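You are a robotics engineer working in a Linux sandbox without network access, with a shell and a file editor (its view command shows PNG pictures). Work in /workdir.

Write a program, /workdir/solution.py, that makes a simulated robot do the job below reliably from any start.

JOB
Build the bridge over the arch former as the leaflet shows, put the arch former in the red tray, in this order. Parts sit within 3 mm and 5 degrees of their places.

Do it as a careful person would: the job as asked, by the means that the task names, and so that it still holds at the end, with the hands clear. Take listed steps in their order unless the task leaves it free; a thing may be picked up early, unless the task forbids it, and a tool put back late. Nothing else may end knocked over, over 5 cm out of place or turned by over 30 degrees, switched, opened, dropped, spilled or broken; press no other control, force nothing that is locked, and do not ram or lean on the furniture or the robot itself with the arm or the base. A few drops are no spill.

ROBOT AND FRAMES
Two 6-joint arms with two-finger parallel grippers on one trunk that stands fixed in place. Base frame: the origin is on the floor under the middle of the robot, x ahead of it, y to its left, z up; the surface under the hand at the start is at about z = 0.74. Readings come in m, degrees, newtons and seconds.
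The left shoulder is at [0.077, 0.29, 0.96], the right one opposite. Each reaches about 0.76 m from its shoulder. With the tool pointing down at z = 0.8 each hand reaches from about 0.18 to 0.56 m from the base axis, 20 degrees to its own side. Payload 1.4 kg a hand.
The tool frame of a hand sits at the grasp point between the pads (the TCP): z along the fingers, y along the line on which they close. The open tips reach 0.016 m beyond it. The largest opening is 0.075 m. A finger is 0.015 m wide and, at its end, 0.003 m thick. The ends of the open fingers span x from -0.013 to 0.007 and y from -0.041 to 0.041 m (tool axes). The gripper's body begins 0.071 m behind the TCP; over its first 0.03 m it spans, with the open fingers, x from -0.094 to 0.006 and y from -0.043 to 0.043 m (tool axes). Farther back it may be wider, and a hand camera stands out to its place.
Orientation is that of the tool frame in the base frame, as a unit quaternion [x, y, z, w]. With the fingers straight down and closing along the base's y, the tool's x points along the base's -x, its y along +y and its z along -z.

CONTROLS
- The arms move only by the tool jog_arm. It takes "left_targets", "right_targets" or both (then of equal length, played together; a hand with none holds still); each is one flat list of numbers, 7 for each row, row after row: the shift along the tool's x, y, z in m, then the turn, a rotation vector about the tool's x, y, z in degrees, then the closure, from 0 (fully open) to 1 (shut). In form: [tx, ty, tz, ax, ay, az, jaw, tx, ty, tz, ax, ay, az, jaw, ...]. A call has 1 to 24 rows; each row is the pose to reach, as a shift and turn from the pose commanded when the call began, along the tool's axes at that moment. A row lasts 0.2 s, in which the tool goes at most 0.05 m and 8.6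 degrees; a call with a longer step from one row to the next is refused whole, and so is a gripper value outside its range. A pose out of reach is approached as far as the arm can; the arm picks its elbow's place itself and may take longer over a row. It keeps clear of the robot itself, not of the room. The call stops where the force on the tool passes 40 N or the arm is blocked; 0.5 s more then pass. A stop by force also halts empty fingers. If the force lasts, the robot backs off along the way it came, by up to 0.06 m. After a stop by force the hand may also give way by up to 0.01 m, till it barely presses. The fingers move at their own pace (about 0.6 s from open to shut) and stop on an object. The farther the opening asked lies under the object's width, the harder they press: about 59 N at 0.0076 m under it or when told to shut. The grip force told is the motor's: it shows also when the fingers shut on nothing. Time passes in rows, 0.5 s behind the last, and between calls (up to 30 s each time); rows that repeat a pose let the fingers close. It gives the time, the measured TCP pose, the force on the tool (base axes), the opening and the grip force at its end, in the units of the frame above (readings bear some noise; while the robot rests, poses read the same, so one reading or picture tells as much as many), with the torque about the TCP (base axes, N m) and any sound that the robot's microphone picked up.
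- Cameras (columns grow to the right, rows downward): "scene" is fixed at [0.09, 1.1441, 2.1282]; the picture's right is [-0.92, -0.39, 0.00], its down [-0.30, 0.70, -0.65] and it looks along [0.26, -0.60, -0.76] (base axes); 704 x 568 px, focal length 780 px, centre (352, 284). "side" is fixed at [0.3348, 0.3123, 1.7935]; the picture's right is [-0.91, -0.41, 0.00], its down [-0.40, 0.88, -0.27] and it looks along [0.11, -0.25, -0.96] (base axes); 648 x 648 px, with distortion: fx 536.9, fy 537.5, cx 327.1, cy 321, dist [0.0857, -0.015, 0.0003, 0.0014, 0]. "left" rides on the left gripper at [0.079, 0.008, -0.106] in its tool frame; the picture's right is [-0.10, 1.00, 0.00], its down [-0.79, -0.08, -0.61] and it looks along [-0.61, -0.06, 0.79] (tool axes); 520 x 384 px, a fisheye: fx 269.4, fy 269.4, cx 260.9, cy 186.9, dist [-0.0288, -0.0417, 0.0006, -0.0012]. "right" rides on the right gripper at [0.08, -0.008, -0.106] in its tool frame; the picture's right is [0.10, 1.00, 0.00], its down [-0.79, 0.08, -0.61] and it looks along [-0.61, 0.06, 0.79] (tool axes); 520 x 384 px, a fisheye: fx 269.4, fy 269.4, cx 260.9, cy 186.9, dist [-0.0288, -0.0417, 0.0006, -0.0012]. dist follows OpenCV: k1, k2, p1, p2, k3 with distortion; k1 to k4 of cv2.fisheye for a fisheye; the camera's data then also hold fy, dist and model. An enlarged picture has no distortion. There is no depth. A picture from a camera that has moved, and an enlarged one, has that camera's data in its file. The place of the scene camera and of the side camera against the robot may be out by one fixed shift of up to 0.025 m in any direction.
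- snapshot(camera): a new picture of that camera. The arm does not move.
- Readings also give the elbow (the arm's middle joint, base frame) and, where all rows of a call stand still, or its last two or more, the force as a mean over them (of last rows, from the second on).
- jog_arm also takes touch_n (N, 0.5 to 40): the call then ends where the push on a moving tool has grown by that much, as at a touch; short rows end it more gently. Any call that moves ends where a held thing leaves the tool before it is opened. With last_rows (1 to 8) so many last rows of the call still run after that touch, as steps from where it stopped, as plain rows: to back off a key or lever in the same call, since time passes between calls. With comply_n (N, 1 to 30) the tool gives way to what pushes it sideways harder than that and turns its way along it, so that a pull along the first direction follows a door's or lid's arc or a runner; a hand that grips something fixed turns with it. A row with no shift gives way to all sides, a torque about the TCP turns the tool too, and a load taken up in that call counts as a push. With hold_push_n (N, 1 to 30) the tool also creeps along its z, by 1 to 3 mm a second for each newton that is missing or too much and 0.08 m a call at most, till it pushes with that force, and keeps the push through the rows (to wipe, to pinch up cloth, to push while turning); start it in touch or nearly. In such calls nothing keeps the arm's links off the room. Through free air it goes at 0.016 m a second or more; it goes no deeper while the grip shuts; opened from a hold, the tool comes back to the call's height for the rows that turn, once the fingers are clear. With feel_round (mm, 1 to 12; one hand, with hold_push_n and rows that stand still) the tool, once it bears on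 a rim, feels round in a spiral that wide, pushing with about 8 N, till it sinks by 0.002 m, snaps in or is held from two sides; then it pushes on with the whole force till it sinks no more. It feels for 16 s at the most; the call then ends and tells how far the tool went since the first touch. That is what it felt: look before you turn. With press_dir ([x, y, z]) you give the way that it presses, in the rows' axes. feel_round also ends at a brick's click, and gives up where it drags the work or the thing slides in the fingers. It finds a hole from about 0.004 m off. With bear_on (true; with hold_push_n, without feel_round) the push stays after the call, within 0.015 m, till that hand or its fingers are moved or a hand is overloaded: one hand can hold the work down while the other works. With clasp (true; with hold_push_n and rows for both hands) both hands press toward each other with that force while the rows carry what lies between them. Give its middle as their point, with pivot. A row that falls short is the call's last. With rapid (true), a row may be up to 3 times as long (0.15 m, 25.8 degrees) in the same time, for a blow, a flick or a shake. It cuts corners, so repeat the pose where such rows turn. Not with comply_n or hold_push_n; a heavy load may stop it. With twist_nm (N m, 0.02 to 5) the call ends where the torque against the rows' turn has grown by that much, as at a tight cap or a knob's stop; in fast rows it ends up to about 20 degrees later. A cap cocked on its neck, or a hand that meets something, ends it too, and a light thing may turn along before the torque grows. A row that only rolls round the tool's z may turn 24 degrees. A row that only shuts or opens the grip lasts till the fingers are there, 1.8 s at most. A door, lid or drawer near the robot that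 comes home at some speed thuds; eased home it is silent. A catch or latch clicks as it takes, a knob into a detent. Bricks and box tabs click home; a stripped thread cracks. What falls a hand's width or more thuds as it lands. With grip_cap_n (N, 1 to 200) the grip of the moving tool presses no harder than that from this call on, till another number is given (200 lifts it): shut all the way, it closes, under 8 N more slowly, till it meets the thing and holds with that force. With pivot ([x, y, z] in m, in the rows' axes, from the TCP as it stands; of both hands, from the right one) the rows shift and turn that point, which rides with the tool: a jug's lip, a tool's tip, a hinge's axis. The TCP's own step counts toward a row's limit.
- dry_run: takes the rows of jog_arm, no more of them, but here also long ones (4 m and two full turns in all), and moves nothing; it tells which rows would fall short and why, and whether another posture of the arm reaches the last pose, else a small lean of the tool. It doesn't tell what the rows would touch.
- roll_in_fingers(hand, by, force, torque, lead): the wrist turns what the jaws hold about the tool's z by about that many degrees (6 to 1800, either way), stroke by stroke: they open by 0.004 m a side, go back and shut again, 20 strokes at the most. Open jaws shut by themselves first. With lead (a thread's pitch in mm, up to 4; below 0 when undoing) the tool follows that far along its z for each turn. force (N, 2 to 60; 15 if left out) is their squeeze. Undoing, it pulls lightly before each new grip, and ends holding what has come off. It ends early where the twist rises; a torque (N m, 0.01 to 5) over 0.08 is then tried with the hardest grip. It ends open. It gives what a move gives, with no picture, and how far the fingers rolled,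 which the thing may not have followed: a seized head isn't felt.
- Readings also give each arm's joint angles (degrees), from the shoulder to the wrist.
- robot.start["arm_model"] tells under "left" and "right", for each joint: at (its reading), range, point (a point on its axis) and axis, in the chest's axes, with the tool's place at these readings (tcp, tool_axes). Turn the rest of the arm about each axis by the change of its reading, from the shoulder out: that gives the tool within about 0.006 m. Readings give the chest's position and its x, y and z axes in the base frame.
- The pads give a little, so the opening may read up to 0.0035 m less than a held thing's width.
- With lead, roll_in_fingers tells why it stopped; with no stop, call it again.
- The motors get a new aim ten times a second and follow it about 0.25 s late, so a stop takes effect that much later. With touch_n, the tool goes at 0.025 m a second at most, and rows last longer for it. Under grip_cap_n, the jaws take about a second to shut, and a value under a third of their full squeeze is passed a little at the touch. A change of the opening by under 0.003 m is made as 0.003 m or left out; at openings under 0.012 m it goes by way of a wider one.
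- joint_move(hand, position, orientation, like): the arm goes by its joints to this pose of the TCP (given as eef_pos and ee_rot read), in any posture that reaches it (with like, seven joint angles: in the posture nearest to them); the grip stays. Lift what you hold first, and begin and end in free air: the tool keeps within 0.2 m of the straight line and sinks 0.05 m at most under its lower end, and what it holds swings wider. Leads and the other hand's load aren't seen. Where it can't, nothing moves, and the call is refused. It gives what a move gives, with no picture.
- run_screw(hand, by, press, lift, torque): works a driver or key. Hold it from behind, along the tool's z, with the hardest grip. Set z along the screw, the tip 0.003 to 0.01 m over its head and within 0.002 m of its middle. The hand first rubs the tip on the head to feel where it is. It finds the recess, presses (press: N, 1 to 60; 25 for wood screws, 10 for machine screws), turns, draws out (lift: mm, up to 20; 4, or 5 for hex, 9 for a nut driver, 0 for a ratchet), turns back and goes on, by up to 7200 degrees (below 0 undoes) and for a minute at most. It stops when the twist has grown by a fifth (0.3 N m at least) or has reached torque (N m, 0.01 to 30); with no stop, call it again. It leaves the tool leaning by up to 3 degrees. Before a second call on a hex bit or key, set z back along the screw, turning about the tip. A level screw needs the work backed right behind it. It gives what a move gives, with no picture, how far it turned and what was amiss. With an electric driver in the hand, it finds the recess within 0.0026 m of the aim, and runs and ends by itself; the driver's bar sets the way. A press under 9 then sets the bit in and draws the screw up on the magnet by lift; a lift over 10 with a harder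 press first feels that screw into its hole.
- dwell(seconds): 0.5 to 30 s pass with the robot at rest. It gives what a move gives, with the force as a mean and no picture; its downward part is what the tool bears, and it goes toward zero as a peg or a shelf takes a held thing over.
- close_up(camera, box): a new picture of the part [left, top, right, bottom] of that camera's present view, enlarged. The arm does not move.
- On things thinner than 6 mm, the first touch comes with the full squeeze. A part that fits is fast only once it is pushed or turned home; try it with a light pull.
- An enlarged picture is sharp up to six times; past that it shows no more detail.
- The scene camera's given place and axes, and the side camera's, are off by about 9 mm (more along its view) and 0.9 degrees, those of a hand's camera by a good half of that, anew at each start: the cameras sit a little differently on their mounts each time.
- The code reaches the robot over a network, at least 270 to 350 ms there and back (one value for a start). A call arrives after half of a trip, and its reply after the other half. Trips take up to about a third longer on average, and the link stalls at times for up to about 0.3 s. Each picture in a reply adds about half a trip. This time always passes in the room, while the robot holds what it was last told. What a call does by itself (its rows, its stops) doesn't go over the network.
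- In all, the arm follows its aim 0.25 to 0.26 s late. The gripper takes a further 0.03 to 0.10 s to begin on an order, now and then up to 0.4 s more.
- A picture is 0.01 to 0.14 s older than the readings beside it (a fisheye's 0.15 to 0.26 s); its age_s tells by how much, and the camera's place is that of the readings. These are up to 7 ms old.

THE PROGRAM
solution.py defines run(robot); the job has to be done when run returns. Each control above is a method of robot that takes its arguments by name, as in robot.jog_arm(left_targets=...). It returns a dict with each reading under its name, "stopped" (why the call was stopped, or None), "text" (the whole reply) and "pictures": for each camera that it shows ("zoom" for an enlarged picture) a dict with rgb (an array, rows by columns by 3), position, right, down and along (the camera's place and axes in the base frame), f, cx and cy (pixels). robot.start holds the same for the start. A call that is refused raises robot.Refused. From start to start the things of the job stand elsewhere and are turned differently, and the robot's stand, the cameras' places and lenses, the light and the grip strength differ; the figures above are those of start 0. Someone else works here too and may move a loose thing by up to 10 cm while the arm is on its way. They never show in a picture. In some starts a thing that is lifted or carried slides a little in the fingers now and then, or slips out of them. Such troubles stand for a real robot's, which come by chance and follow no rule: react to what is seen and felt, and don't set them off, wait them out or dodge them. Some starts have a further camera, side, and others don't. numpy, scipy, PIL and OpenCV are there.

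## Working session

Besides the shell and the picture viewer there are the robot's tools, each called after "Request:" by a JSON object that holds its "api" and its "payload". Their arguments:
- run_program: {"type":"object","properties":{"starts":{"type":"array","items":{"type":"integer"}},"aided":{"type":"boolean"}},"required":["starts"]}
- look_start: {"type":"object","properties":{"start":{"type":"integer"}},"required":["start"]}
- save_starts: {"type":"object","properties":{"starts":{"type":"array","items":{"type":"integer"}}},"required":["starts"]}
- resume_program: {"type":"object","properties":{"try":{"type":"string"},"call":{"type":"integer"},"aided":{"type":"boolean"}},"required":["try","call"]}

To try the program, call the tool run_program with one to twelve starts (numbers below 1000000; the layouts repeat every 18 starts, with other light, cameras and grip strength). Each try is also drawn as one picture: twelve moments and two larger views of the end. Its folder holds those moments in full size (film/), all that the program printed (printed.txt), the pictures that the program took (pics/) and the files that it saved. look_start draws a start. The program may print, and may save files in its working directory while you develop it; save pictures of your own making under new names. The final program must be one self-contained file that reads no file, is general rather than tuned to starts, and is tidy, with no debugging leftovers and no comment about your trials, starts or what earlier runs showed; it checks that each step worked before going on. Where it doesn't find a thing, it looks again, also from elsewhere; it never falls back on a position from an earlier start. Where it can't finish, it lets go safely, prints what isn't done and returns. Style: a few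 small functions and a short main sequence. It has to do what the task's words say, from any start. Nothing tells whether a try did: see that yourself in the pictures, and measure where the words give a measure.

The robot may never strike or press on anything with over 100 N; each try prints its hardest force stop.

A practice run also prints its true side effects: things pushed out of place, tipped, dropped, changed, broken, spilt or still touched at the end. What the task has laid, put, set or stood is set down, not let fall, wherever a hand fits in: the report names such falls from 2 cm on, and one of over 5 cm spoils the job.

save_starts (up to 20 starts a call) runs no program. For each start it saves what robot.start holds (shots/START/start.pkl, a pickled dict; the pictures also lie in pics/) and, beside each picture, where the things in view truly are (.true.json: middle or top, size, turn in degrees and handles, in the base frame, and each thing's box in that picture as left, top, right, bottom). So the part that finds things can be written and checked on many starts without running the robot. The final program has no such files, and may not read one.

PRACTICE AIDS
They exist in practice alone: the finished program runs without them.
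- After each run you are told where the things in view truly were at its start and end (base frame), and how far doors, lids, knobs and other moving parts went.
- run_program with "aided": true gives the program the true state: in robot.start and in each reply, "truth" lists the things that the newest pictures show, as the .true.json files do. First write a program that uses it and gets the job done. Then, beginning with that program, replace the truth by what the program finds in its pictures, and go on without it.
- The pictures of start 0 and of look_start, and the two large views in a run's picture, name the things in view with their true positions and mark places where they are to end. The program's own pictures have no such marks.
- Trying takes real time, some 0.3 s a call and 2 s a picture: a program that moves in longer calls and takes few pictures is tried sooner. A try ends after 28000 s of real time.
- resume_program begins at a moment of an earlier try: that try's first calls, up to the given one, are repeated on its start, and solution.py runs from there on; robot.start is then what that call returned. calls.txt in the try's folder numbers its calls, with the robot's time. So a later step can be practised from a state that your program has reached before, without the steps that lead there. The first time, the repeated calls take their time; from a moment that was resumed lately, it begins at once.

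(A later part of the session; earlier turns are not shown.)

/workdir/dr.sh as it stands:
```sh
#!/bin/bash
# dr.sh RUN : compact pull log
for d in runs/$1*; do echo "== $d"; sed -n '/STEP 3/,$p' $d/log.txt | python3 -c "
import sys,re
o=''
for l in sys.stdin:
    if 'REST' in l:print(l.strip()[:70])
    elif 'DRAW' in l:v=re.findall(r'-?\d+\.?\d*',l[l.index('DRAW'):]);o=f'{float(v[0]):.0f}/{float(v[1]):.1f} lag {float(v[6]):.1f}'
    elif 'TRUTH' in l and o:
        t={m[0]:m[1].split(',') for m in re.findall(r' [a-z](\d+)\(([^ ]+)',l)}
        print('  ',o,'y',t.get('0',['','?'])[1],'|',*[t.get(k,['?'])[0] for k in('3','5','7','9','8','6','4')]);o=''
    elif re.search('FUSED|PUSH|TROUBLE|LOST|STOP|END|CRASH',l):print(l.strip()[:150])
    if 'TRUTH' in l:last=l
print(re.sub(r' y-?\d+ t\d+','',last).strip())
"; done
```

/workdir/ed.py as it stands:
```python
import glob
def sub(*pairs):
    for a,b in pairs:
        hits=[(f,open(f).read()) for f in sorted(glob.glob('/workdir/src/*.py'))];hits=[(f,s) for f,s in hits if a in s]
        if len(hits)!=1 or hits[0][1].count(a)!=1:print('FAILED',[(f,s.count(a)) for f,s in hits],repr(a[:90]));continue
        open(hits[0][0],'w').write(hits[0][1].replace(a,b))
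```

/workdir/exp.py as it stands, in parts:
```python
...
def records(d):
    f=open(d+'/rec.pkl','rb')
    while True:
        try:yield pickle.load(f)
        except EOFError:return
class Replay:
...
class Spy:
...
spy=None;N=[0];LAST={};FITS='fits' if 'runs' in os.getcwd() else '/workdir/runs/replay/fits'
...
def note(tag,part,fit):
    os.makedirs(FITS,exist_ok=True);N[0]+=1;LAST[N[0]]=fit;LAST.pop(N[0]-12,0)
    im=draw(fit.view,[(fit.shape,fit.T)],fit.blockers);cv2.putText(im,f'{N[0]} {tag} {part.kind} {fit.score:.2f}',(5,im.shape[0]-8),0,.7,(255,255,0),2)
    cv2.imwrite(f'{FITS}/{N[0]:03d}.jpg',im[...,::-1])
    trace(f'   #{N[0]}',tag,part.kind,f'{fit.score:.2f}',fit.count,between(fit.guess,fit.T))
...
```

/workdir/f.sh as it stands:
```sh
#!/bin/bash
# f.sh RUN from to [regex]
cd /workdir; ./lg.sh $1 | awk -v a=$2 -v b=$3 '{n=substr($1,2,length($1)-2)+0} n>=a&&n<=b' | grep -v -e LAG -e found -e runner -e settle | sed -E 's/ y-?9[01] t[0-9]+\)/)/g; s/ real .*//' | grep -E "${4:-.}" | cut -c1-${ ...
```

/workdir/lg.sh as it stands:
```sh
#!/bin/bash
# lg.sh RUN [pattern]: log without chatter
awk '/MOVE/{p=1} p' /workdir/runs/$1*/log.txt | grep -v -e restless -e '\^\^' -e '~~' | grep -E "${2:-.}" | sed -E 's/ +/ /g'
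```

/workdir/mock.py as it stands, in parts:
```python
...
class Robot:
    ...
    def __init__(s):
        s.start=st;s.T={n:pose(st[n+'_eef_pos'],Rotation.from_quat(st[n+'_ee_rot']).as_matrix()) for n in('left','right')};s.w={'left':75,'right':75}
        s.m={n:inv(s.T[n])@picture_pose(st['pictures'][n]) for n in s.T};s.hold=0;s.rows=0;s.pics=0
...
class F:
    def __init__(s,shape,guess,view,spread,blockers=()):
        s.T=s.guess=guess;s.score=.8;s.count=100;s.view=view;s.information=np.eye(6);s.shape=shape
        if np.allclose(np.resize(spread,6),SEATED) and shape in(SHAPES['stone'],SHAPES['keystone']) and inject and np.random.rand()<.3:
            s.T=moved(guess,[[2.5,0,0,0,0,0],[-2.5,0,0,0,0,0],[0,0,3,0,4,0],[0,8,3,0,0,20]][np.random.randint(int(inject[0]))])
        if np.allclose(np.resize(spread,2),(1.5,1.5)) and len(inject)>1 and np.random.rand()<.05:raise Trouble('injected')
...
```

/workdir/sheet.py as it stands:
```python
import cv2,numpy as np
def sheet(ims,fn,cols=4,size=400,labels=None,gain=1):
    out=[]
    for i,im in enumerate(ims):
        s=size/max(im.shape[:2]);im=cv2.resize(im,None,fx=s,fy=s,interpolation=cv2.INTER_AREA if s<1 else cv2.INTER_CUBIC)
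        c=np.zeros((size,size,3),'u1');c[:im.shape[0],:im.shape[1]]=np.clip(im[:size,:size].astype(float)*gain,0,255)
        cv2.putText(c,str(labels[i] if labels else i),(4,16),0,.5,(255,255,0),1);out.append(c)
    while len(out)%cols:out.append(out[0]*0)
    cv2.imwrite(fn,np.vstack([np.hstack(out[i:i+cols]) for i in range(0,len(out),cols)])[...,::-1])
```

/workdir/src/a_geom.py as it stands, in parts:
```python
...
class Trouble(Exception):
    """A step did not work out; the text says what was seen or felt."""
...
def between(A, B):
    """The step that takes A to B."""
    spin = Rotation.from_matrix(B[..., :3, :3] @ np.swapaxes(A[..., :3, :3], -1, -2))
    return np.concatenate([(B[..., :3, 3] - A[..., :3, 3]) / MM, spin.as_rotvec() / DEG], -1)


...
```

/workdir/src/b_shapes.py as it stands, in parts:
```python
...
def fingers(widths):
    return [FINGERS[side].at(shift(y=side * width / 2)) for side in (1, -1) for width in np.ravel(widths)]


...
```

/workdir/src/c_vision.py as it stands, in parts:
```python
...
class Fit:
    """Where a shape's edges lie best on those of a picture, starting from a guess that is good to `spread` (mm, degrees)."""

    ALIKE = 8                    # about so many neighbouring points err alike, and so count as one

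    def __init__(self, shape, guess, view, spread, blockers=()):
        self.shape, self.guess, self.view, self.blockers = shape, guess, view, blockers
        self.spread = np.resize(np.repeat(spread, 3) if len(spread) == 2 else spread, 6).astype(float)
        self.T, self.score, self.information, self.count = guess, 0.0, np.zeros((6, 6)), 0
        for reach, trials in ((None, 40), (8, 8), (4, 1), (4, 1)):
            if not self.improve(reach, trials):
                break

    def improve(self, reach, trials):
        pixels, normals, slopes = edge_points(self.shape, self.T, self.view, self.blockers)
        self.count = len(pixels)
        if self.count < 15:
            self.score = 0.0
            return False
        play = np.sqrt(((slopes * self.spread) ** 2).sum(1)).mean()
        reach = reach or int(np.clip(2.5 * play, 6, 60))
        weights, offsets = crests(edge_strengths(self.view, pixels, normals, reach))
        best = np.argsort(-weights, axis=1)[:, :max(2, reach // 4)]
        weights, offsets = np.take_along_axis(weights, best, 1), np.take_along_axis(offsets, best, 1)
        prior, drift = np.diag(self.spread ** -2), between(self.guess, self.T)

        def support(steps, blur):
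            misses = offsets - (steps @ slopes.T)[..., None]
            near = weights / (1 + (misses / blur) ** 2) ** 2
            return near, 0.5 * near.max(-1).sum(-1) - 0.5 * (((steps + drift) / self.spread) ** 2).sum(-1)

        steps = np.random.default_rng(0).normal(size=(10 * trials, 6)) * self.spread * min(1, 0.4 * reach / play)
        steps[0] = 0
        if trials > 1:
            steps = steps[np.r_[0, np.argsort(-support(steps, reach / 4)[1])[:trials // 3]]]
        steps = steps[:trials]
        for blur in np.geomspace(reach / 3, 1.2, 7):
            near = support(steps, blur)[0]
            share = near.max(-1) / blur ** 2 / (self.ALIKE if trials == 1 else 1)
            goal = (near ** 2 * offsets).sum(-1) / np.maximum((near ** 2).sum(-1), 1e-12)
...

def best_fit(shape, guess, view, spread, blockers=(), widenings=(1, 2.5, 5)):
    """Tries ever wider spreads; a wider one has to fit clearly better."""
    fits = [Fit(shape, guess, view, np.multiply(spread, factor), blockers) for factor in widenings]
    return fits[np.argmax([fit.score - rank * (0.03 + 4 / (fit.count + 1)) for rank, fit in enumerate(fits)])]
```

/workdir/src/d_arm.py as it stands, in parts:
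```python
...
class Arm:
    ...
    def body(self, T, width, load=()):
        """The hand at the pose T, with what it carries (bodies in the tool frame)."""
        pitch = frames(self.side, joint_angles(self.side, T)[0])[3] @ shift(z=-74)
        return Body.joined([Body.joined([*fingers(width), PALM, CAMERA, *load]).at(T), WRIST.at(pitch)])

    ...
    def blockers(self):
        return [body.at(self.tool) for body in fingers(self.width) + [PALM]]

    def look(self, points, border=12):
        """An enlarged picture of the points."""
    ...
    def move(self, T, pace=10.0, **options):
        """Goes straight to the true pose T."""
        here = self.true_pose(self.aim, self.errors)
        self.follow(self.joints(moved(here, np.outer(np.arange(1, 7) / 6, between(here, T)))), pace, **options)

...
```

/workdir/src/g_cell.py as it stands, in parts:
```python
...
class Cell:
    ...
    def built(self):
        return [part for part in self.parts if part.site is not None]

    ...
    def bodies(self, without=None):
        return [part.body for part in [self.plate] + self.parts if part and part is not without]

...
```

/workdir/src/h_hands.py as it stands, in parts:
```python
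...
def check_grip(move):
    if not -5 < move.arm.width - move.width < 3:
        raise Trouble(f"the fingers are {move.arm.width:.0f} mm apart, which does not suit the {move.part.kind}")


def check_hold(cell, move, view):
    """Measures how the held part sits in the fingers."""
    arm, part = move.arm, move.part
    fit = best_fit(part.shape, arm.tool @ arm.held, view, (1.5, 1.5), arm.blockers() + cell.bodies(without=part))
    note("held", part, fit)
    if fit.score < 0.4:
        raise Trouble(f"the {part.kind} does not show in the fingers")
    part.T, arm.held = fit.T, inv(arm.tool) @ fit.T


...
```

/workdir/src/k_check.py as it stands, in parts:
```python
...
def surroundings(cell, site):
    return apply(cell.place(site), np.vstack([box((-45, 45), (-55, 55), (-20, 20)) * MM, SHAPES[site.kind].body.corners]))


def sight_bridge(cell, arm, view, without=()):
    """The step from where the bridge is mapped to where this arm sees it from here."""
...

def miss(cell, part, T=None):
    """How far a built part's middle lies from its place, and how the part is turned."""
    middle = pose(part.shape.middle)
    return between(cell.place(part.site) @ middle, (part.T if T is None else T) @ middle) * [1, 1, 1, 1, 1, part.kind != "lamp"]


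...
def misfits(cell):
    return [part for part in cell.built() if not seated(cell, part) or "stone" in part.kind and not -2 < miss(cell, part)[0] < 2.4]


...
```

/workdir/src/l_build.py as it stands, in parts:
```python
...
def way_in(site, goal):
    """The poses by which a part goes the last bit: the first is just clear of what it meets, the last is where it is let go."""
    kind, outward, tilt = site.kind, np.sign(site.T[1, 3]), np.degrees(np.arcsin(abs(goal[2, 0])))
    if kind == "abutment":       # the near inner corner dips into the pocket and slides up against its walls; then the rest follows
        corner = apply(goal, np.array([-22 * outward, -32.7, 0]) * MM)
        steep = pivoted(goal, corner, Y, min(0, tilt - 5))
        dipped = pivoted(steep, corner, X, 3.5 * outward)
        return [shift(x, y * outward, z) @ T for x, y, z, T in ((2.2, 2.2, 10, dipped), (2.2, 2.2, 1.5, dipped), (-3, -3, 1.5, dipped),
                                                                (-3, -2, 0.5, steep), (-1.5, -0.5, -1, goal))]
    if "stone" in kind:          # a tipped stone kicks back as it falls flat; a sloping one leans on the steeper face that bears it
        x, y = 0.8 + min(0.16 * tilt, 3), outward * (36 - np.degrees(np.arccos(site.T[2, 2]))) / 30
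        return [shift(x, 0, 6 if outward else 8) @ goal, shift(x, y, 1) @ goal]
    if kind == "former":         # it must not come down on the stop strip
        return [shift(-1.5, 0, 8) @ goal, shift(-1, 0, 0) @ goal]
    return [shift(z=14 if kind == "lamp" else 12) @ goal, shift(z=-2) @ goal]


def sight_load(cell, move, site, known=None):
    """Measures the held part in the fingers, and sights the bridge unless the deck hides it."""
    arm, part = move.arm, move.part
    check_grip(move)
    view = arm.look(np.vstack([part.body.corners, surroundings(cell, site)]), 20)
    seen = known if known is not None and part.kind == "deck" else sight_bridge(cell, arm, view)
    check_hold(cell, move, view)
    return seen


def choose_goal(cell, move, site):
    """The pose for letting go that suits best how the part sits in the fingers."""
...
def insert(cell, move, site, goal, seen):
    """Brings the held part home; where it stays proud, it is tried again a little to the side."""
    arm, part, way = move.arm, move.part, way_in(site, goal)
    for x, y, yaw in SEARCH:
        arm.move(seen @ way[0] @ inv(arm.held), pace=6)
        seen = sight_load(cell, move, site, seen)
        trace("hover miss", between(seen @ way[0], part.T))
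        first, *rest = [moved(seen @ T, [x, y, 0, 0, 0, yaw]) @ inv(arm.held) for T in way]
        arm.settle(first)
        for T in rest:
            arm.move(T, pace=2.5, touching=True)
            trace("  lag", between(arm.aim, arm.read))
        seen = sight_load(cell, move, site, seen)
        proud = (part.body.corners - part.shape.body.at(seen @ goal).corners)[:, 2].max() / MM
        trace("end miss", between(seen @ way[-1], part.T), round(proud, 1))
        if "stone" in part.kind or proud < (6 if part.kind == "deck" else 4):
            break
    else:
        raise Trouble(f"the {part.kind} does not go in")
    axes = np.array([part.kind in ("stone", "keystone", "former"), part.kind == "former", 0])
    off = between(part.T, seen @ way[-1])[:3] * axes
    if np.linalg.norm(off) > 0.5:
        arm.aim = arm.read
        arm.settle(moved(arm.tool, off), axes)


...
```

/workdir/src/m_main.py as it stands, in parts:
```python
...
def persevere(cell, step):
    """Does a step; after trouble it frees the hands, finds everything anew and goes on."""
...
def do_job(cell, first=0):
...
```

```bash
cd /workdir; ./dr.sh 032 | cut -c1-150 | head -150
```

```text
== runs/032_start121
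[535] REST [ 0.2   0.58  0.64  0.3  -0.89  0.17]
   0/0.7 lag -0.2 y 1.0 | 1 0 0 -1 1 0 2
   0/0.6 lag 0.4 y 1.0 | 1 0 0 -1 1 0 2
   -0/0.6 lag 2.7 y 1.0 | 1 0 0 -1 1 -1 2
   -3/1.3 lag 3.3 y 1.0 | 1 0 0 -1 0 -1 2
   -7/0.8 lag 3.5 y 1.0 | 1 0 0 -1 0 -1 2
   -10/0.6 lag 3.3 y 1.0 | 1 0 0 -1 0 -1 2
   -16/0.9 lag 2.6 y 1.0 | 1 0 0 -1 0 -1 1
   -19/0.8 lag 3.0 y 1.0 | 1 0 0 -1 0 -1 1
   -22/0.5 lag 3.9 y 1.0 | 1 0 0 -1 0 -1 1
   -26/1.1 lag 3.2 y 1.0 | 1 0 0 -1 0 -1 1
   -31/0.9 lag 2.2 y ? | 1 0 -1 -1 0 -1 1
   -35/0.6 lag 2.3 y ? | 1 0 -1 -1 0 -1 1
   -39/0.7 lag 2.9 y ? | 1 0 -1 -1 0 -1 1
   -42/0.9 lag 3.6 y ? | 1 0 -1 -1 0 -1 1
   -47/0.9 lag 2.5 y ? | 1 0 -1 -1 0 -1 1
   -68/-0.1 lag 2.5 y ? | 1 0 -1 -1 0 -1 1
[587] FUSED keys9 [-1.39 -0.34  1.81 -0.07 -1.2  -0.04] 3
[625] END [] real 2551 cpu 172
[626] TRUTH a1(0,0.5,0.2) a2(0,-0.5,0.2) s3(1,-0.1,0.8) s4(1,1.1,0.8) s5(0,0.8,-0.3) s6(-1,0.2,0.7) s7(-1,0.7,-0.6) s8(0,0.3,0.4) k9(-1,0.0,0.2) p10(0
== runs/032_start122
== runs/032_start123
[576] REST [-0.19 -0.14  0.08 -0.12 -0.99 -0.35]
   -0/-0.6 lag 0.6 y -1.0 | 1 1 1 0 0 1 1
   -1/-0.7 lag 1.9 y -1.0 | 1 1 1 -1 0 1 1
   -3/-0.8 lag 2.3 y -1.0 | 1 1 1 -1 0 1 1
   -5/-1.0 lag 3.9 y -1.0 | 1 1 1 -1 0 1 1
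   -9/-0.6 lag 3.8 y -1.0 | 1 1 1 -1 0 1 1
   -12/-0.7 lag 4.6 y -1.0 | 1 1 1 -1 0 1 1
   -17/-1.0 lag 3.8 y -1.0 | 1 1 1 -1 0 1 1
   -20/-0.8 lag 4.5 y -1.0 | 1 1 0 -1 0 1 1
   -25/-0.8 lag 3.9 y -1.0 | 1 1 0 -1 0 1 1
   -28/-0.4 lag 4.2 y ? | 1 1 0 -1 -1 1 1
   -31/-0.3 lag 4.8 y ? | 1 1 0 -1 -1 1 1
   -37/0.7 lag 3.5 y ? | 1 1 0 -2 -1 1 1
   -39/0.6 lag 4.4 y ? | 1 1 0 -2 -1 0 1
   -44/-0.1 lag 4.1 y ? | 1 1 0 -2 -1 0 1
   -68/-0.7 lag 4.0 y ? | 1 1 0 -2 -1 0 1
[624] FUSED keys9 [-1.35  0.38  0.83 -0.84 -1.79 -0.61] 3
[641] FUSED ston3 [ 2.02 -1.    0.6   0.13  0.46  0.72] 3
[650] FUSED keys9 [-0.93  0.29 -0.1  -0.38 -0.75 -0.24] 3
[675] END [] real 2503 cpu 171
[676] TRUTH a1(0,0.5,0.2) a2(0,-0.5,0.2) s3(1,-1.1,0.8) s4(1,0.1,0.8) s5(1,-0.2,0.7) s6(0,0.2,-0.3) s7(0,-0.3,-0.6) s8(-1,-0.7,-0.6) k9(-2,0.0,0.2) p1
== runs/032_start124
[488] REST [ 0.61  0.66  0.16  0.36 -0.64  0.05]
   1/1.0 lag 0.5 y 1.0 | 0 1 0 1 0 0 0
   0/0.9 lag 1.6 y 1.0 | 0 1 0 1 0 0 0
   -2/1.2 lag 2.4 y 1.0 | 0 1 0 1 0 0 0
   -6/1.4 lag 2.9 y 1.0 | 0 1 0 1 0 0 0
   -10/1.3 lag 2.6 y 1.0 | 0 1 0 1 0 0 0
   -14/1.1 lag 2.0 y 1.0 | 0 1 0 1 0 0 0
   -18/0.9 lag 2.3 y 0.0 | 0 1 0 1 0 0 0
   -21/0.6 lag 3.1 y 0.0 | 0 1 0 1 0 0 0
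   -26/1.3 lag 2.1 y 0.0 | 0 1 0 1 0 0 0
   -29/0.4 lag 3.1 y ? | 0 1 0 1 0 0 0
   -33/0.6 lag 3.0 y ? | 0 1 0 1 0 0 0
   -37/0.9 lag 2.5 y ? | 0 1 0 1 0 0 0
   -40/0.4 lag 3.1 y ? | 0 1 0 1 0 0 0
   -45/2.0 lag 2.1 y ? | 0 1 0 1 0 0 0
   -68/-0.2 lag 2.4 y ? | 0 1 0 1 0 0 0
[538] FUSED keys9 [-0.6   0.42  1.63  0.16 -0.81  0.22] 3
[560] FUSED keys9 [ 0.15  0.15  0.92 -0.04  0.1  -0.04] 3
[586] END [] real 2211 cpu 153
[587] TRUTH a1(0,0.5,0.2) a2(0,-0.5,0.2) s3(0,-0.1,-0.2) s4(0,1.1,0.8) s5(1,0.8,-0.3) s6(0,0.2,0.7) s7(0,0.7,-0.6) s8(0,0.3,0.4) k9(1,0.0,1.2) p10(0,-
== runs/032_start126
[531] REST [-1.69  0.71 -0.01 -0.6  -0.67 -0.68]
   -2/0.4 lag 1.0 y 0.0 | 0 0 0 -1 -1 0 0
   -2/0.6 lag 1.7 y 0.0 | 0 0 0 -1 -1 0 0
   -5/0.7 lag 1.8 y 1.0 | 0 0 0 -1 -1 0 0
   -9/1.1 lag 1.8 y 1.0 | 0 0 -1 -2 -2 0 0
   -12/1.2 lag 2.6 y 1.0 | 0 0 -1 -2 -2 0 0
   -17/0.8 lag 1.3 y 1.0 | 0 0 -1 -2 -2 0 0
   -21/0.5 lag 1.2 y 1.0 | 0 0 -2 -3 -2 0 0
   -24/0.9 lag 2.3 y 1.0 | 0 0 -2 -3 -2 0 0
   -28/0.7 lag 2.1 y ? | 0 0 -2 -3 -2 0 0
   -30/1.2 lag 3.3 y ? | 0 0 -2 -3 -2 0 0
   -34/1.0 lag 3.5 y ? | 0 0 -2 -3 -3 0 0
   -39/1.1 lag 2.4 y ? | 0 -1 -2 -3 -3 0 0
   -42/1.1 lag 3.2 y ? | 0 -1 -2 -3 -3 0 0
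   -45/1.5 lag 4.0 y ? | 0 -1 -2 -3 -3 0 0
   -69/0.2 lag 3.1 y ? | 0 -1 -2 -3 -3 0 0
[579] FUSED keys9 [-1.94  0.07 -0.33 -0.11  1.21 -0.28] 3
[598] FUSED keys9 [-1.98 -0.03  0.27 -0.32 -0.41 -0.45] 3
[605] FUSED ston3 [ 0.46 -0.41  0.42  0.12  0.02  0.4 ] 3
[629] END [] real 2397 cpu 143
[630] TRUTH a1(0,0.5,0.2) a2(0,-0.5,0.2) s3(0,-0.1,-0.2) s4(0,2.1,0.8) s5(-1,0.8,-0.3) s6(0,0.2,-0.3) s7(-2,0.7,-0.6) s8(-3,0.3,-0.6) k9(-3,0.0,0.2) p
== runs/032_start128
[468] REST [-0.06 -0.26 -0.06 -0.05 -0.6   0.19]
   -0/0.5 lag 1.0 y 0.0 | 0 0 1 0 0 1 1
   -1/0.2 lag 1.7 y 0.0 | 0 0 1 0 0 1 1
   -4/0.3 lag 2.4 y 1.0 | 0 0 1 0 0 1 1
   -7/-0.5 lag 2.0 y 0.0 | 0 0 1 0 0 1 1
   -11/-0.2 lag 2.2 y 0.0 | 0 0 1 0 0 1 1
   -15/-0.6 lag 2.2 y 0.0 | 0 0 1 0 0 1 1
   -19/-0.8 lag 2.5 y 0.0 | 0 0 0 0 0 1 1
   -23/0.1 lag 2.1 y 1.0 | 0 0 0 0 0 0 1
   -27/-0.0 lag 2.4 y 1.0 | 0 0 0 0 0 0 1
   -31/0.3 lag 1.7 y ? | 0 0 0 0 0 0 1
   -35/-0.5 lag 2.1 y ? | 0 0 0 0 0 0 1
   -38/-0.2 lag 2.1 y ? | 0 0 0 0 0 0 1
   -43/-0.4 lag 1.5 y ? | 0 0 0 0 0 0 1
   -68/0.2 lag 1.6 y ? | 0 0 0 0 0 0 1
[516] FUSED keys9 [0.49 0.04 0.89 0.01 0.1  0.17] 3
[552] END [] real 2070 cpu 138
[553] TRUTH a1(0,0.5,0.2) a2(0,-0.5,0.2) s3(0,-0.1,-0.2) s4(1,1.1,0.8) s5(0,0.8,-0.3) s6(0,0.2,0.7) s7(0,0.7,-0.6) s8(0,0.3,-0.6) k9(0,0.0,0.2) p10(0,
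== runs/032_start131
== runs/032_start132
[672] REST [ 0.27 -0.06  0.05 -0.04 -0.37 -0.55]
   -0/-0.5 lag 1.5 y -1.0 | 2 1 0 1 1 1 1
   -0/-0.6 lag 2.8 y -1.0 | 2 1 0 1 1 1 1
   -1/-0.7 lag 4.7 y -1.0 | 2 1 -1 1 1 1 1
   -4/-0.5 lag 5.2 y -1.0 | 2 1 -1 0 1 1 1
   -9/-0.4 lag 4.6 y -1.0 | 2 1 -1 0 1 1 1
   -12/-0.6 lag 5.0 y -1.0 | 2 1 -1 0 1 1 1
   -17/-0.6 lag 4.4 y -1.0 | 2 1 -1 0 1 1 1
   -21/-0.5 lag 4.5 y -1.0 | 2 1 -1 0 1 1 1
   -23/-0.2 lag 5.1 y 0.0 | 2 1 -1 0 1 1 1
   -27/0.4 lag 5.0 y ? | 2 1 -1 0 0 1 1
   -32/0.5 lag 4.1 y ? | 2 1 -1 0 0 1 1
   -36/0.3 lag 4.4 y ? | 2 1 -1 0 0 1 1
   -40/0.7 lag 4.4 y ? | 2 1 -1 0 0 1 1
   -44/0.1 lag 4.4 y ? | 2 1 -1 0 0 1 1
   -68/-1.1 lag 4.7 y ? | 2 1 -1 0 0 1 1
[722] FUSED keys9 [-0.06  0.53  1.   -0.4  -1.12 -0.48] 3
[739] FUSED ston3 [ 3.13 -0.88  0.54  0.06 -0.02  0.07] 3
[751] FUSED lamp13 [-0.54  0.16  0.39 -0.02  0.02  0.  ] 3
[773] END ['ston3'] real 3048 cpu 197
[774] TRUTH a1(0,0.5,0.2) a2(0,-0.5,0.2) s3(2,-1.1,0.8) s4(1,0.1,0.8) s5(1,-0.2,0.7) s6(1,0.2,-0.3) s7(-1,-0.3,-0.6) s8(0,-0.7,-0.6) k9(0,0.0,0.2) p10
== runs/032_start133
== runs/032_start135
[431] REST [ 0.15  0.29  0.24  0.64 -0.98  0.89]
   -0/0.9 lag 1.0 y 1.0 | 1 1 1 1 1 0 -1
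   -0/1.0 lag 1.6 y 1.0 | 1 1 1 1 1 0 -1
   -2/1.0 lag 2.3 y 2.0 | 1 1 0 0 1 0 -1
   -7/1.1 lag 2.5 y 1.0 | 1 1 0 0 1 0 -1
   -11/0.9 lag 2.2 y 1.0 | 1 1 0 0 1 0 -1
   -15/0.7 lag 2.4 y 1.0 | 1 1 0 0 1 0 -1
   -18/0.2 lag 3.0 y 0.0 | 1 1 0 0 1 0 -1
   -21/0.2 lag 3.7 y 0.0 | 1 1 0 0 0 0 -1
   -23/-1.1 lag 4.1 y 0.0 | 1 1 0 0 0 0 -1
   -29/0.0 lag 3.7 y ? | 1 1 0 0 0 0 -1
   -33/0.6 lag 3.8 y ? | 1 1 0 0 0 0 -1
   -38/0.4 lag 2.9 y ? | 1 1 0 0 0 0 -1
   -41/1.4 lag 3.2 y ? | 1 1 0 0 0 0 -1
   -44/0.9 lag 3.7 y ? | 1 1 0 0 0 0 -1
   -68/0.1 lag 4.1 y ? | 1 1 0 0 0 0 -1
[509] END [] real 2053 cpu 131
[510] TRUTH a1(0,0.5,0.2) a2(0,-0.5,0.2) s3(1,-0.1,0.8) s4(-1,1.1,0.8) s5(1,0.8,-0.3) s6(0,1.2,0.7) s7(0,0.7,-0.6) s8(0,0.3,-0.6) k9(0,0.0,0.2) p10(0,Traceback (most recent call last):
  File "<string>", line 12, in <module>
    print(re.sub(r' y-?\d+ t\d+','',last).strip())
                                    ^^^^
NameError: name 'last' is not defined. Did you mean: 'list'?
Traceback (most recent call last):
  File "<string>", line 12, in <module>
    print(re.sub(r' y-?\d+ t\d+','',last).strip())
                                    ^^^^
NameError: name 'last' is not defined. Did you mean: 'list'?
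Traceback (most recent call last):
  File "<string>", line 12, in <module>
    print(re.sub(r' y-?\d+ t\d+','',last).strip())
                                    ^^^^
NameError: name 'last' is not defined. Did you mean: 'list'?
```

```bash
cd /workdir; export OMP_NUM_THREADS=1 OPENBLAS_NUM_THREADS=1; cat > moved.py <<'EOF'
import sys;sys.path.insert(0,'/workdir')
from exp import *
import glob
d=glob.glob(f'/workdir/runs/{sys.argv[1]}*')[0];name=sys.argv[2];a,b=map(int,sys.argv[3:5]);last=None
for i,(n,k,r) in enumerate(records(d)):
    if a<=i<=b and r.get('truth') and r.get('pictures'):
        t=[(np.array(t['centre'])*1000).round().astype(int).tolist()+[t.get('yaw'),t.get('tilt')] for t in (r['truth']['things'] if isinstance(r['truth'],dict) else r['truth']) if name in t['name'] and 'centre' in t]
        if t and t!=last:print(i,t);last=t
EOF
python3 moved.py 032_start122 former 0 200; W=170 ./f.sh 032_start122 64 101 | cut -c1-150; ls runs/032_start122; cat runs/032_start122/calls.txt | sed -n '84,92p' | cut -c1-200
```

```text
0 [[517, 25, 786, -178.0, 0]]
73 [[548, -53, 823, -90.0, 1]]
75 [[548, -51, 794, -90.0, 1]]
80 [[547, -48, 787, -90.0, 1]]
86 [[547, -48, 786, -90.0, 0]]
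121 [[542, -126, 786, -95.0, 0]]
174 [[545, -120, 786, -93.0, 0]]
[64] MOVE right former w40 twist 0 from [518.52 -18.28] to [581.08 -56.06 756. ] last=True tilt 0 lean d54
[66] #30 lying former 0.78 254 [ 0.21 3.39 1.56 0.15 -0.2 -0.32]
[68] #31 lying former 0.80 315 [ 0.05 1.76 0.32 0.54 -0.36 0.2 ]
[73] #32 bridge plate 0.83 170 [ 0.37 1.1 -0.06 0.1 -0.12 0.03]
[73] #33 held former 0.74 275 [ 0.34 -0.36 0.55 0.16 -0.08 0.01]
[73] goal [0. 0. 0. 0. 0. 0.] 9.90836300960787
[75] #34 bridge plate 0.78 223 [-0.74 1.53 -0.1 -0.11 -0.07 0.05]
[75] #35 held former 0.75 252 [ 0.16 -0.18 -0.01 -0.03 -0.08 -0.11]
[75] hover miss [ 2.52 -1.38 0.82 -0.01 -0.19 -0.37]
[79] lag [ 0.61 0.8 1.88 0. -0.01 -0.19]
[80] #36 bridge plate 0.79 246 [-0.06 0.3 -0.06 -0.02 -0.13 -0.01]
[80] #37 held former 0.81 245 [ 0.03 0.02 0.07 0.04 0.01 -0.05]
[80] end miss [ 0.67 1.56 1.66 0.04 0.11 -0.08] 1.8
[86] #38 bridge plate 0.90 156 [ 1.08 -0.53 0.32 0.03 -0.04 -0.14]
[86] #39 built former 0.72 230 [-0.54 0.5 0.58 0.02 -0.15 0.28]
[86] SITS form0 [-0.62 0.49 0.58 0.02 -0.15 0.28] 0.72 230
[86] TRUTH f0(-1,2.0,-0.3)
[86] MOVE right abutment w44 twist 0 from [ 359.87 -527.11] to [337.08 75.94 740. ] last=False tilt 0 lean d0
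[90] #40 lying abutment 0.65 398 [-0.46 -1.36 0.18 -0.97 0.4 -1. ]
[93] #41 lying abutment 0.66 422 [ 0.7 0.92 -0.02 -0.33 -0.01 0.26]
[98] #42 held abutment 0.65 460 [ 0.5 0.93 -0.14 -0.52 -0.07 -0.28]
[101] MOVE left abutment w44 twist 0 from [337.08 75.94] to [581.05 43.44 751.15] last=True tilt 3 lean u24
calls.txt
film
film.png
fits
log.txt
pics
printed.txt
rec.pkl
snaps
solution.py
84 195.0 s jog_arm
85 198.5 s jog_arm
86 198.8 s close_up
87 206.4 s jog_arm
88 209.1 s jog_arm
89 209.4 s close_up
90 209.9 s close_up
91 214.0 s jog_arm
92 214.3 s close_up
```

```bash
cd /workdir; export OMP_NUM_THREADS=1 OPENBLAS_NUM_THREADS=1; cp -r src old/src_ctx8; cat > standing.py <<'EOF'
import sys;sys.path.insert(0,'/workdir')
import exp
from exp import *
out=[]
old=exp.sight_load
exp.trace=lambda *a:None
exp.note=lambda *a:None
def sl(cell,move,site,known=None):
    arm,part=move.arm,move.part
    check_grip(move)
    view=arm.look(np.vstack([part.body.corners,surroundings(cell,site)]),20)
    seen=known if known is not None and part.kind=='deck' else exp.sight_bridge(cell,arm,view)
    exp.check_hold(cell,move,view)
    if known is None:
        for p in cell.built():
            f=Fit(p.shape,seen@p.T,view,SEATED,arm.blockers()+[b.at(seen) for b in cell.bodies(without=p)])
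            out.append((exp.spy.n,site.rank,p.site.rank,f.count,round(f.score,2)))
    return seen
exp.sight_load=sl
import io,contextlib
r=Replay(sys.argv[1],int(sys.argv[2]))
try:
    exp.spy=Spy(r);cell=Cell(exp.spy);exp.persevere(cell,exp.get_bearings);exp.do_job(cell,1)
except Done as e:print(e)
print(sys.argv[1],exp.spy.n,len(out),[o for o in out if o[3]>=40 and o[4]<.42])
EOF
(for s in 122:545 121:470 124:440 128:410; do python3 standing.py 032_start${s%:*} ${s#*:}; done > /tmp/a1.txt 2>&1 &) ; for s in 123:500 131:470 133:440 135:400; do python3 standing.py 032_start${s%:*} ${s#*:}; done > /tmp/a2.txt 2>&1; sleep 20; cat /tmp/a1.txt /tmp/a2.txt | cut -c1-700
```

```text
close_up asked, close_up recorded
032_start122 545 69 [(132, 1, 0, 123, 0.33), (161, 2, 0, 89, 0.19)]
jog_arm asked, jog_arm recorded
032_start121 470 91 [(468, 13, 6, 54, 0.36), (468, 13, 4, 42, 0.33)]
close_up asked, close_up recorded
032_start124 440 91 []
jog_arm asked, jog_arm recorded
032_start123 500 91 [(179, 3, 2, 162, 0.4)]
jog_arm asked, jog_arm recorded
032_start131 470 71 []
jog_arm asked, jog_arm recorded
032_start133 440 69 []
close_up asked, close_up recorded
032_start135 400 91 []
```

```bash
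cd /workdir; export OMP_NUM_THREADS=1 OPENBLAS_NUM_THREADS=1; python3 - <<'EOF'
from ed import sub
sub(('''starting from a guess that is good to `spread` (mm, degrees)."""''','''from a guess that is good to `spread` (mm, degrees) along the axes."""'''),
('''    def __init__(self, shape, guess, view, spread, blockers=()):
        self.shape, self.guess, self.view, self.blockers = shape, guess, view, blockers
        self.spread = np.resize(np.repeat(spread, 3) if len(spread) == 2 else spread, 6).astype(float)
''','''    def __init__(self, shape, guess, view, spread, blockers=(), axes=np.eye(3)):
        self.shape, self.guess, self.view, self.blockers = shape, guess, view, blockers
        self.spread = np.kron(np.eye(2), axes) * np.repeat(spread, 6 // len(spread))
'''),
('''        play = np.sqrt(((slopes * self.spread) ** 2).sum(1)).mean()
''','''        play = np.linalg.norm(slopes @ self.spread, axis=1).mean()
'''),
('''        prior, drift = np.diag(self.spread ** -2), between(self.guess, self.T)
''','''        prior, drift = np.linalg.inv(self.spread @ self.spread.T), between(self.guess, self.T)
'''),
('''0.5 * (((steps + drift) / self.spread) ** 2).sum(-1)''','''0.5 * ((steps + drift) @ prior * (steps + drift)).sum(-1)'''),
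('''normal(size=(10 * trials, 6)) * self.spread * min''','''normal(size=(10 * trials, 6)) @ self.spread.T * min'''),
('''def best_fit(shape, guess, view, spread, blockers=(), widenings=(1, 2.5, 5)):''','''def best_fit(shape, guess, view, spread, blockers=(), widenings=(1, 2.5, 5), axes=np.eye(3)):'''),
('''np.multiply(spread, factor), blockers) for factor''','''np.multiply(spread, factor), blockers, axes) for factor'''),
('''    """Measures how the held part sits in the fingers."""
    arm, part = move.arm, move.part
    fit = best_fit(part.shape, arm.tool @ arm.held, view, (1.5, 1.5), arm.blockers() + cell.bodies(without=part))
''','''    """Measures how the held part sits in the fingers. The deck's roll hardly shows from its end, but the pads keep it square."""
    arm, part = move.arm, move.part
    guess, spread = arm.tool @ arm.held, (1.5, 1.5, 1.5, 1.5, 0.05 if part.kind == "deck" else 1.5, 1.5)
    fit = best_fit(part.shape, guess, view, spread, arm.blockers() + cell.bodies(without=part), axes=guess[:3, :3])
'''),
('''    if "stone" in kind:          # a tipped stone kicks back as it falls flat; a sloping one leans on the steeper face that bears it
        x, y = 0.8 + min(0.16 * tilt, 3), outward * (36 - np.degrees(np.arccos(site.T[2, 2]))) / 30
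''','''    if "stone" in kind:          # a tipped stone kicks back as it falls flat, and the former will drag the crown a little
        slope = np.degrees(np.arccos(site.T[2, 2]))
        x, y = 1.5 - slope / 40 + min(0.16 * tilt, 3), outward * (36 - slope) / 30
'''),
('''not -2 < miss(cell, part)[0] < 2.4]''','''not -1.4 < miss(cell, part)[0] < 2.6]'''),
('''def miss(cell, part, T=None):''','''def check_standing(cell, arm, view, seen):
    """Makes sure that the built parts in the picture are still there."""
    for part in cell.built():
        blockers = arm.blockers() + [body.at(seen) for body in cell.bodies(without=part)]
        fit = Fit(part.shape, seen @ part.T, view, SEATED, blockers)
        if fit.count > 70 and fit.score < 0.3:
            note("gone", part, fit)
            raise Trouble(f"the {part.kind} has left its place")


def miss(cell, part, T=None):'''),
('''    check_hold(cell, move, view)
    return seen
''','''    check_hold(cell, move, view)
    if known is None:
        check_standing(cell, arm, view, seen)
    return seen
'''),
('''        if "stone" in part.kind or proud < (6 if part.kind == "deck" else 4):
            break
''','''        astray = np.linalg.norm(between(seen @ goal, part.T)[:2])
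        if astray < 8 and ("stone" in part.kind or proud < (6 if part.kind == "deck" else 4)):
            break
'''))
EOF
grep -n "spread" src/*.py exp.py | grep -v "^src/c_vision" | cut -c1-160; cat mock.py | head -80
```

```text
src/g_cell.py:48:        """Roomy poses for laying the part on the table: some well-spread ones for each yaw and each direction that is to point down."""
src/h_hands.py:78:    guess, spread = arm.tool @ arm.held, (1.5, 1.5, 1.5, 1.5, 0.05 if part.kind == "deck" else 1.5, 1.5)
src/h_hands.py:79:    fit = best_fit(part.shape, guess, view, spread, arm.blockers() + cell.bodies(without=part), axes=guess[:3, :3])
src/i_find.py:74:    def fits(self, ways, spread, count):
src/i_find.py:82:                yield Fit(self.shape, poses[best].copy(), self.view, spread, self.known)
src/i_find.py:96:def finds(searches, ways, spread, count):
src/i_find.py:101:    return sorted(((trust(fit), fit) for search in searches for fit in search.fits(ways, spread, count)), key=lambda find: -find[0])
src/i_find.py:175:        ways, spread = ways_to_lie(kind, cell.plate.T, thorough), (5, 5) if kind == "former" else LYING
src/i_find.py:178:        for trust, fit in finds(searches, ways, spread, 2 * wanted + 3):
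# offline smoke test: perfect arms, fits return their guess (plus injected errors)
import exp,sys
from exp import *
L=int(sys.argv[1]);exp.START=L;inject=sys.argv[2:] 
st=pickle.load(open(f'shots/{L}/start.pkl','rb'))
class Robot:
    class Refused(Exception):pass
    def __init__(s):
        s.start=st;s.T={n:pose(st[n+'_eef_pos'],Rotation.from_quat(st[n+'_ee_rot']).as_matrix()) for n in('left','right')};s.w={'left':75,'right':75}
        s.m={n:inv(s.T[n])@picture_pose(st['pictures'][n]) for n in s.T};s.hold=0;s.rows=0;s.pics=0
    def reply(s,pic=None,key=None):
        r={'stopped':None,'text':'','pictures':{},'time_s':s.rows*.2}
        for n,T in s.T.items():r.update({n+'_eef_pos':T[:3,3],n+'_ee_rot':Rotation.from_matrix(T[:3,:3]).as_quat(),n+'_grip_width':s.w[n]/1000})
        if pic:
            C=s.T[pic]@s.m[pic];s.pics+=1;r['pictures'][key]=dict(rgb=np.zeros((520,520,3)),f=600,cx=260,cy=260,position=C[:3,3],right=C[:3,0],down=C[:3,1],along=C[:3,2])
        return r
    def dwell(s,**k):return s.reply()
    def snapshot(s,camera):return s.reply(camera,camera)
    def close_up(s,camera,box):return s.reply(camera,'zoom')
    def jog_arm(s,**k):
        for n in s.T:
            if n+'_targets' in k:
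                R=np.reshape(k[n+'_targets'],(-1,7));assert len(R)<=24 and np.isfinite(R).all();s.rows+=len(R)
                P=moved(np.eye(4),R[:,:6]/[MM,MM,MM,1,1,1]);d,a=apart(np.concatenate([[np.eye(4)],P[:-1]]),P);assert d.max()<50 and a.max()<8.6,(d,a)
                s.T[n]=s.T[n]@P[-1];s.w[n]=75*(1-R[-1,6])
                if R[-1,6]==1:s.w[n]=s.hold
        return s.reply()
robot=Robot();exp.spy=Spy.__new__(Spy);exp.spy.__dict__.update(r=robot,Refused=robot.Refused,start=st,n=0,t=0,rec=None,truth=None,t0=time.time(),last=None)
class F:
    def __init__(s,shape,guess,view,spread,blockers=()):
        s.T=s.guess=guess;s.score=.8;s.count=100;s.view=view;s.information=np.eye(6);s.shape=shape
        if np.allclose(np.resize(spread,6),SEATED) and shape in(SHAPES['stone'],SHAPES['keystone']) and inject and np.random.rand()<.3:
            s.T=moved(guess,[[2.5,0,0,0,0,0],[-2.5,0,0,0,0,0],[0,0,3,0,4,0],[0,8,3,0,0,20]][np.random.randint(int(inject[0]))])
        if np.allclose(np.resize(spread,2),(1.5,1.5)) and len(inject)>1 and np.random.rand()<.05:raise Trouble('injected')
np.random.seed(1);exp.Fit=F;exp.note=lambda *a:None;exp.survey=lambda c:None
co=exp.take_hold
def take_hold(move,**k):robot.hold=move.width;return co(move,**k)
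exp.take_hold=take_hold
pr=exp.push
def push(*a):robot.hold=0;r=pr(*a);r or print('NO PUSH',label(a[1]),a[3]);return r
exp.push=push
tr=exp.trace;exp.trace=lambda *a:tr(*a) if a[0] in('MOVE','TROUBLE','PUSH','STEP','REPICK','LAG','  goal') else None
e,P,parts=pickle.load(open(f'/workdir/cells/{L}.pkl','rb'))
c=Cell(exp.spy);c.plate=Part('plate',P);c.parts=[Part(k,T) for k,T in parts]
for a,x in zip(c.arms,e):a.errors=x
do_job(c,1);print('calls',exp.spy.n,'pics',robot.pics,'rows',robot.rows,'cpu',time.process_time(),in_tray(c))
import resource;print('rss',resource.getrusage(resource.RUSAGE_SELF).ru_maxrss//1024)
```

```bash
cd /workdir; sed -i 's/def __init__(s,shape,guess,view,spread,blockers=()):/def __init__(s,shape,guess,view,spread,blockers=(),axes=None):/' mock.py; for s in 121 123 124 126 128 132 135; do echo "== $s"; ./lg.sh 032_start$s 'TROUBLE|LOST|STOP|REPICK|PUSH|FUSED|MISSING' | cut -c1-110; done; W=150 ./f.sh 032_start131 243 302 | grep -v "bridge plate"
```

```text
== 121
[86] TROUBLE the abutment is not where it was seen
[372] FUSED keys9 [-0.3 0.22 1.41 0.09 -2.64 -0.19] 3
[378] FUSED ston7 [-0.88 0.08 1.09 0.19 -1.39 -0.44] 3
[390] FUSED keys9 [-0.68 0.29 1.7 0.01 -2.6 -0.16] 3
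[398] FUSED keys9 [-0.79 0.18 1.68 0.11 -2.43 -0.22] 3
[503] FUSED keys9 [-0.9 0.54 1.81 0.81 -2.06 0.45] 3
[523] FUSED keys9 [-1.07 -0.11 1.56 0.56 -1.62 0.15] 3
[587] FUSED keys9 [-1.39 -0.34 1.81 -0.07 -1.2 -0.04] 3
== 123
[198] FUSED ston3 [ 1.79 -2.45 -0.66 0.34 0.2 0.39] 3
[198] PUSH ston3 [ 1.79 -2.45 -0.66 0.34 0.2 0.39] [-0. 0.81 -0.59] right 30 0 4.25
[212] TROUBLE the stone is not where it was seen
[399] FUSED keys9 [ 0.29 0.14 1.68 -0.01 -2.3 0.08] 3
[405] FUSED ston7 [ 0.67 -0.03 -0.08 0.02 0.19 0.13] 3
[415] FUSED keys9 [ 0.07 0.24 1.81 -0.11 -2.48 0.08] 3
[425] FUSED keys9 [ 0.15 -0.05 1.69 0.02 -2.49 0.15] 3
[515] FUSED lamp13 [ 9.02 4.95 0.72 -0.06 0.98 0. ] 2
[515] REPICK lamp13
[559] FUSED ston3 [ 1.75 -0.62 0.38 0.01 0.53 1.23] 3
[569] FUSED lamp13 [-0.15 -0.68 0.34 0.07 0.1 0. ] 3
[624] FUSED keys9 [-1.35 0.38 0.83 -0.84 -1.79 -0.61] 3
[641] FUSED ston3 [ 2.02 -1. 0.6 0.13 0.46 0.72] 3
[650] FUSED keys9 [-0.93 0.29 -0.1 -0.38 -0.75 -0.24] 3
== 124
[217] TROUBLE the stone is not where it was seen
[368] FUSED keys9 [ 0.51 0.28 1.31 -0.08 -0.12 0.02] 3
[476] FUSED abut2 [-0.85 0.43 0.66 0.09 0.62 0.31] 3
[538] FUSED keys9 [-0.6 0.42 1.63 0.16 -0.81 0.22] 3
[560] FUSED keys9 [ 0.15 0.15 0.92 -0.04 0.1 -0.04] 3
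== 126
[351] FUSED keys9 [ 0.68 -0.03 0.47 -0.11 -2.91 -0.46] 3
[363] FUSED keys9 [ 0. 0.05 0.56 -0.26 -3.2 -0.68] 3
[579] FUSED keys9 [-1.94 0.07 -0.33 -0.11 1.21 -0.28] 3
[598] FUSED keys9 [-1.98 -0.03 0.27 -0.32 -0.41 -0.45] 3
[605] FUSED ston3 [ 0.46 -0.41 0.42 0.12 0.02 0.4 ] 3
== 128
[330] FUSED ston8 [ 0.61 -0.11 -0.25 -0.23 -0.37 0.45] 3
[340] FUSED keys9 [ 0.49 0.36 1.32 -0.05 0.12 0.09] 3
[348] FUSED keys9 [ 0.63 0.45 1.24 -0.07 0.04 0.08] 3
[445] FUSED keys9 [ 0.2 0.27 0.05 -0.05 0.45 -0.14] 3
[516] FUSED keys9 [0.49 0.04 0.89 0.01 0.1 0.17] 3
== 132
[339] FUSED ston8 [ 4.05 -0.71 0.05 -0.1 -0.42 -0.34] 3
[339] PUSH ston8 [4.05 0. 0. 0. 0. 0. ] [-1. -0. -0.] left 30 90 13.25
[379] FUSED keys9 [-0.12 0.05 1.49 -0.15 -4.17 -0.14] 3
[379] PUSH keys9 [-0.12 0.05 1.49 -0.15 -4.17 -0.14] [-0. -0. -1.] left 40 0 4.0
[401] FUSED ston3 [ 2.54 -0.68 0.18 0.26 0.35 0.45] 3
[472] TROUBLE the lamp is not where it was seen
[498] FUSED abut2 [ 0.06 0.28 0.05 -0.48 -0.12 0.72] 3
[507] FUSED ston5 [ 1.44 -0.25 0.57 0.02 0.23 0.38] 3
[514] FUSED ston3 [ 3.09 -0.49 0.21 0.07 0.14 0.39] 3
[537] TROUBLE the lamp is not where it was seen
[556] FUSED keys9 [ 1.19 0.02 -0.73 -0.01 -0.04 -0.16] 3
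[571] FUSED ston3 [ 2.97 -0.57 0.31 0.08 0.11 0.37] 3
[627] FUSED keys9 [ 0.55 0.26 0.34 0.16 -0.05 -0.59] 3
[647] FUSED ston5 [ 1.42 -0.3 0.49 -0.06 0.59 0.53] 3
[654] FUSED ston3 [ 3.03 -0.61 0.31 0.08 0.11 0.38] 3
[665] FUSED lamp13 [-0.58 0.24 0.45 -0. 0.04 0. ] 3
[722] FUSED keys9 [-0.06 0.53 1. -0.4 -1.12 -0.48] 3
[739] FUSED ston3 [ 3.13 -0.88 0.54 0.06 -0.02 0.07] 3
[751] FUSED lamp13 [-0.54 0.16 0.39 -0.02 0.02 0. ] 3
== 135
[267] TROUBLE the keystone is not where it was seen
[243] MOVE right stone w44 twist 0 from [468.91 -6.98] to [623.59 -54. 810.14] last=True tilt 20 lean d56
[246] #101 lying stone 0.66 274 [-3.2 2.78 -0.66 0.15 0.11 -0.23]
[248] #102 lying stone 0.71 306 [-1.16 1.46 -0.04 0.18 -0.05 0.3 ]
[254] #104 held stone 0.82 108 [ 0.62 0.06 0.18 -0.5 -0.16 0.05]
[254] goal [ -1.33 0. 7.52 23.77 97.92 -134.78] 4.5208843774032985
[257] #106 held stone 0.86 85 [-0.05 0.06 -0.14 0.09 -0.04 0.13]
[257] hover miss [-0.33 2.37 -0.65 0.13 -0.17 0.53]
[261] lag [ 0.36 -0.46 1.67 -0.06 0.2 -0.08]
[262] #108 held stone 0.87 77 [-0.07 0.08 0.08 0.13 -0.07 0.16]
[262] end miss [0.43 0.01 1.33 0.14 0.13 0.08] 2.4
[265] #110 built stone 0.84 85 [ 3.96 0.04 0.11 -0.84 0.6 -0.19]
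[265] SITS ston5 [ 4.05 0.19 0.21 -0.84 0.6 -0.19] 0.84 85
[265] #111 built stone 0.89 80 [-0.43 0.43 0.36 -0.16 0.07 -0.16]
[265] SITS ston3 [-0.25 0.46 0.39 -0.16 0.07 -0.16] 0.89 80
[265] TRUTH f0(-2,1.0,-0.3) a1(0,-0.5,0.2) a2(0,0.5,0.2) s3(-1,0.9,-0.2) s4(1,0.1,0.8) s5(4,1.8,-0.3)
[267] #113 built stone 0.64 152 [ 0.39 -0.31 0.03 0.39 0.18 0.36]
[267] SITS ston5 [ 4.52 -0.38 -0.03 0.39 0.18 0.36] 0.64 152
[267] TRUTH f0(-2,1.0,-0.3) a1(0,-0.5,0.2) a2(0,0.5,0.2) s3(-1,0.9,-0.2) s4(1,0.1,0.8) s5(4,1.8,-0.3)
[269] #115 built stone 0.61 149 [ 0.08 -0.33 0.07 0.35 0.2 0.4 ]
[269] SITS ston5 [ 4.22 -0.4 0.02 0.36 0.2 0.4 ] 0.61 149
[269] TRUTH f0(-2,1.0,-0.3) a1(0,-0.5,0.2) a2(0,0.5,0.2) s3(-1,0.9,-0.2) s4(1,0.1,0.8) s5(4,1.8,-0.3)
[271] #117 built stone 0.59 100 [-0.6 -0.39 -0.41 0.15 -0.02 0.21]
[271] SITS ston5 [ 3.48 -0.42 -0.44 0.15 -0.02 0.21] 0.59 100
[271] TRUTH f0(-2,1.0,-0.3) a1(0,-0.5,0.2) a2(0,0.5,0.2) s3(-1,0.9,-0.2) s4(1,0.1,0.8) s5(4,1.8,-0.3)
[271] FUSED ston5 [ 3.62 -0.44 0.13 0.3 0.12 0.32] 3
[271] REPICK ston5
[271] MOVE left stone w44 twist -18 from [628.53 -54. ] to [624.06 -54. 808.68] last=True tilt 16 lean d56
[275] #118 lying stone 0.72 170 [-1.22 -0.71 2.44 -0.2 0.32 0.22]
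[278] #119 lying stone 0.66 172 [ 3.62 -8.38 -0.21 0.21 0.16 0.36]
[278] MOVE left stone w44 twist -18 from [630.93 -63.1 ] to [624.06 -54. 808.68] last=True tilt 16 lean d56
[280] #120 lying stone 0.60 226 [-4.47 7.61 0.96 -0.15 0.12 -0.94]
[280] MOVE left stone w44 twist -18 from [626.46 -55.49] to [624.06 -54. 808.68] last=True tilt 16 lean d56
[283] #121 lying stone 0.72 170 [ 1.95 2.83 0.1 -0.1 0.05 0.09]
[286] #122 lying stone 0.55 176 [-0.2 0.77 -0.36 -0.03 -0.03 0.45]
[292] #124 held stone 0.82 90 [ 2.75 -4.12 -5.03 0.46 3.84 -0.24]
[292] goal [ -0.33 0. 3.82 -0. -10. 0. ] 2.989764335843874
[294] #126 held stone 0.86 69 [ 0.02 -0.43 -0.11 0.35 0.14 -0.05]
[294] hover miss [-3. -1.95 -2.73 0.35 0.7 -0.35]
[296] lag [-0.46 0.39 0.2 0.06 0.11 -0.06]
[298] #128 held stone 0.88 58 [ 0.09 -0.08 -0.01 0.27 -0.04 0.02]
[298] end miss [-0.42 0.73 0.94 -0.01 0.3 0.07] 2.1
[302] #130 built stone 0.69 74 [ 0.4 -0.34 -0.04 0.04 0.08 0.01]
[302] SITS ston5 [ 0.42 -0.35 -0.05 0.04 0.08 0.01] 0.69 74
[302] #131 built stone 0.00 0 [0. 0. 0. 0. 0. 0.]
[302] TRUTH f0(-1,1.0,-0.3) a1(0,0.5,0.2) a2(0,-0.5,0.2) s3(-1,1.9,-0.2) s4(1,0.1,0.8) s5(0,1.8,-0.3)
[302] MOVE left stone w44 twist 0 from [485.71 245.42] to [624.43 32.05 807.19] last=True tilt 12 lean d49
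```

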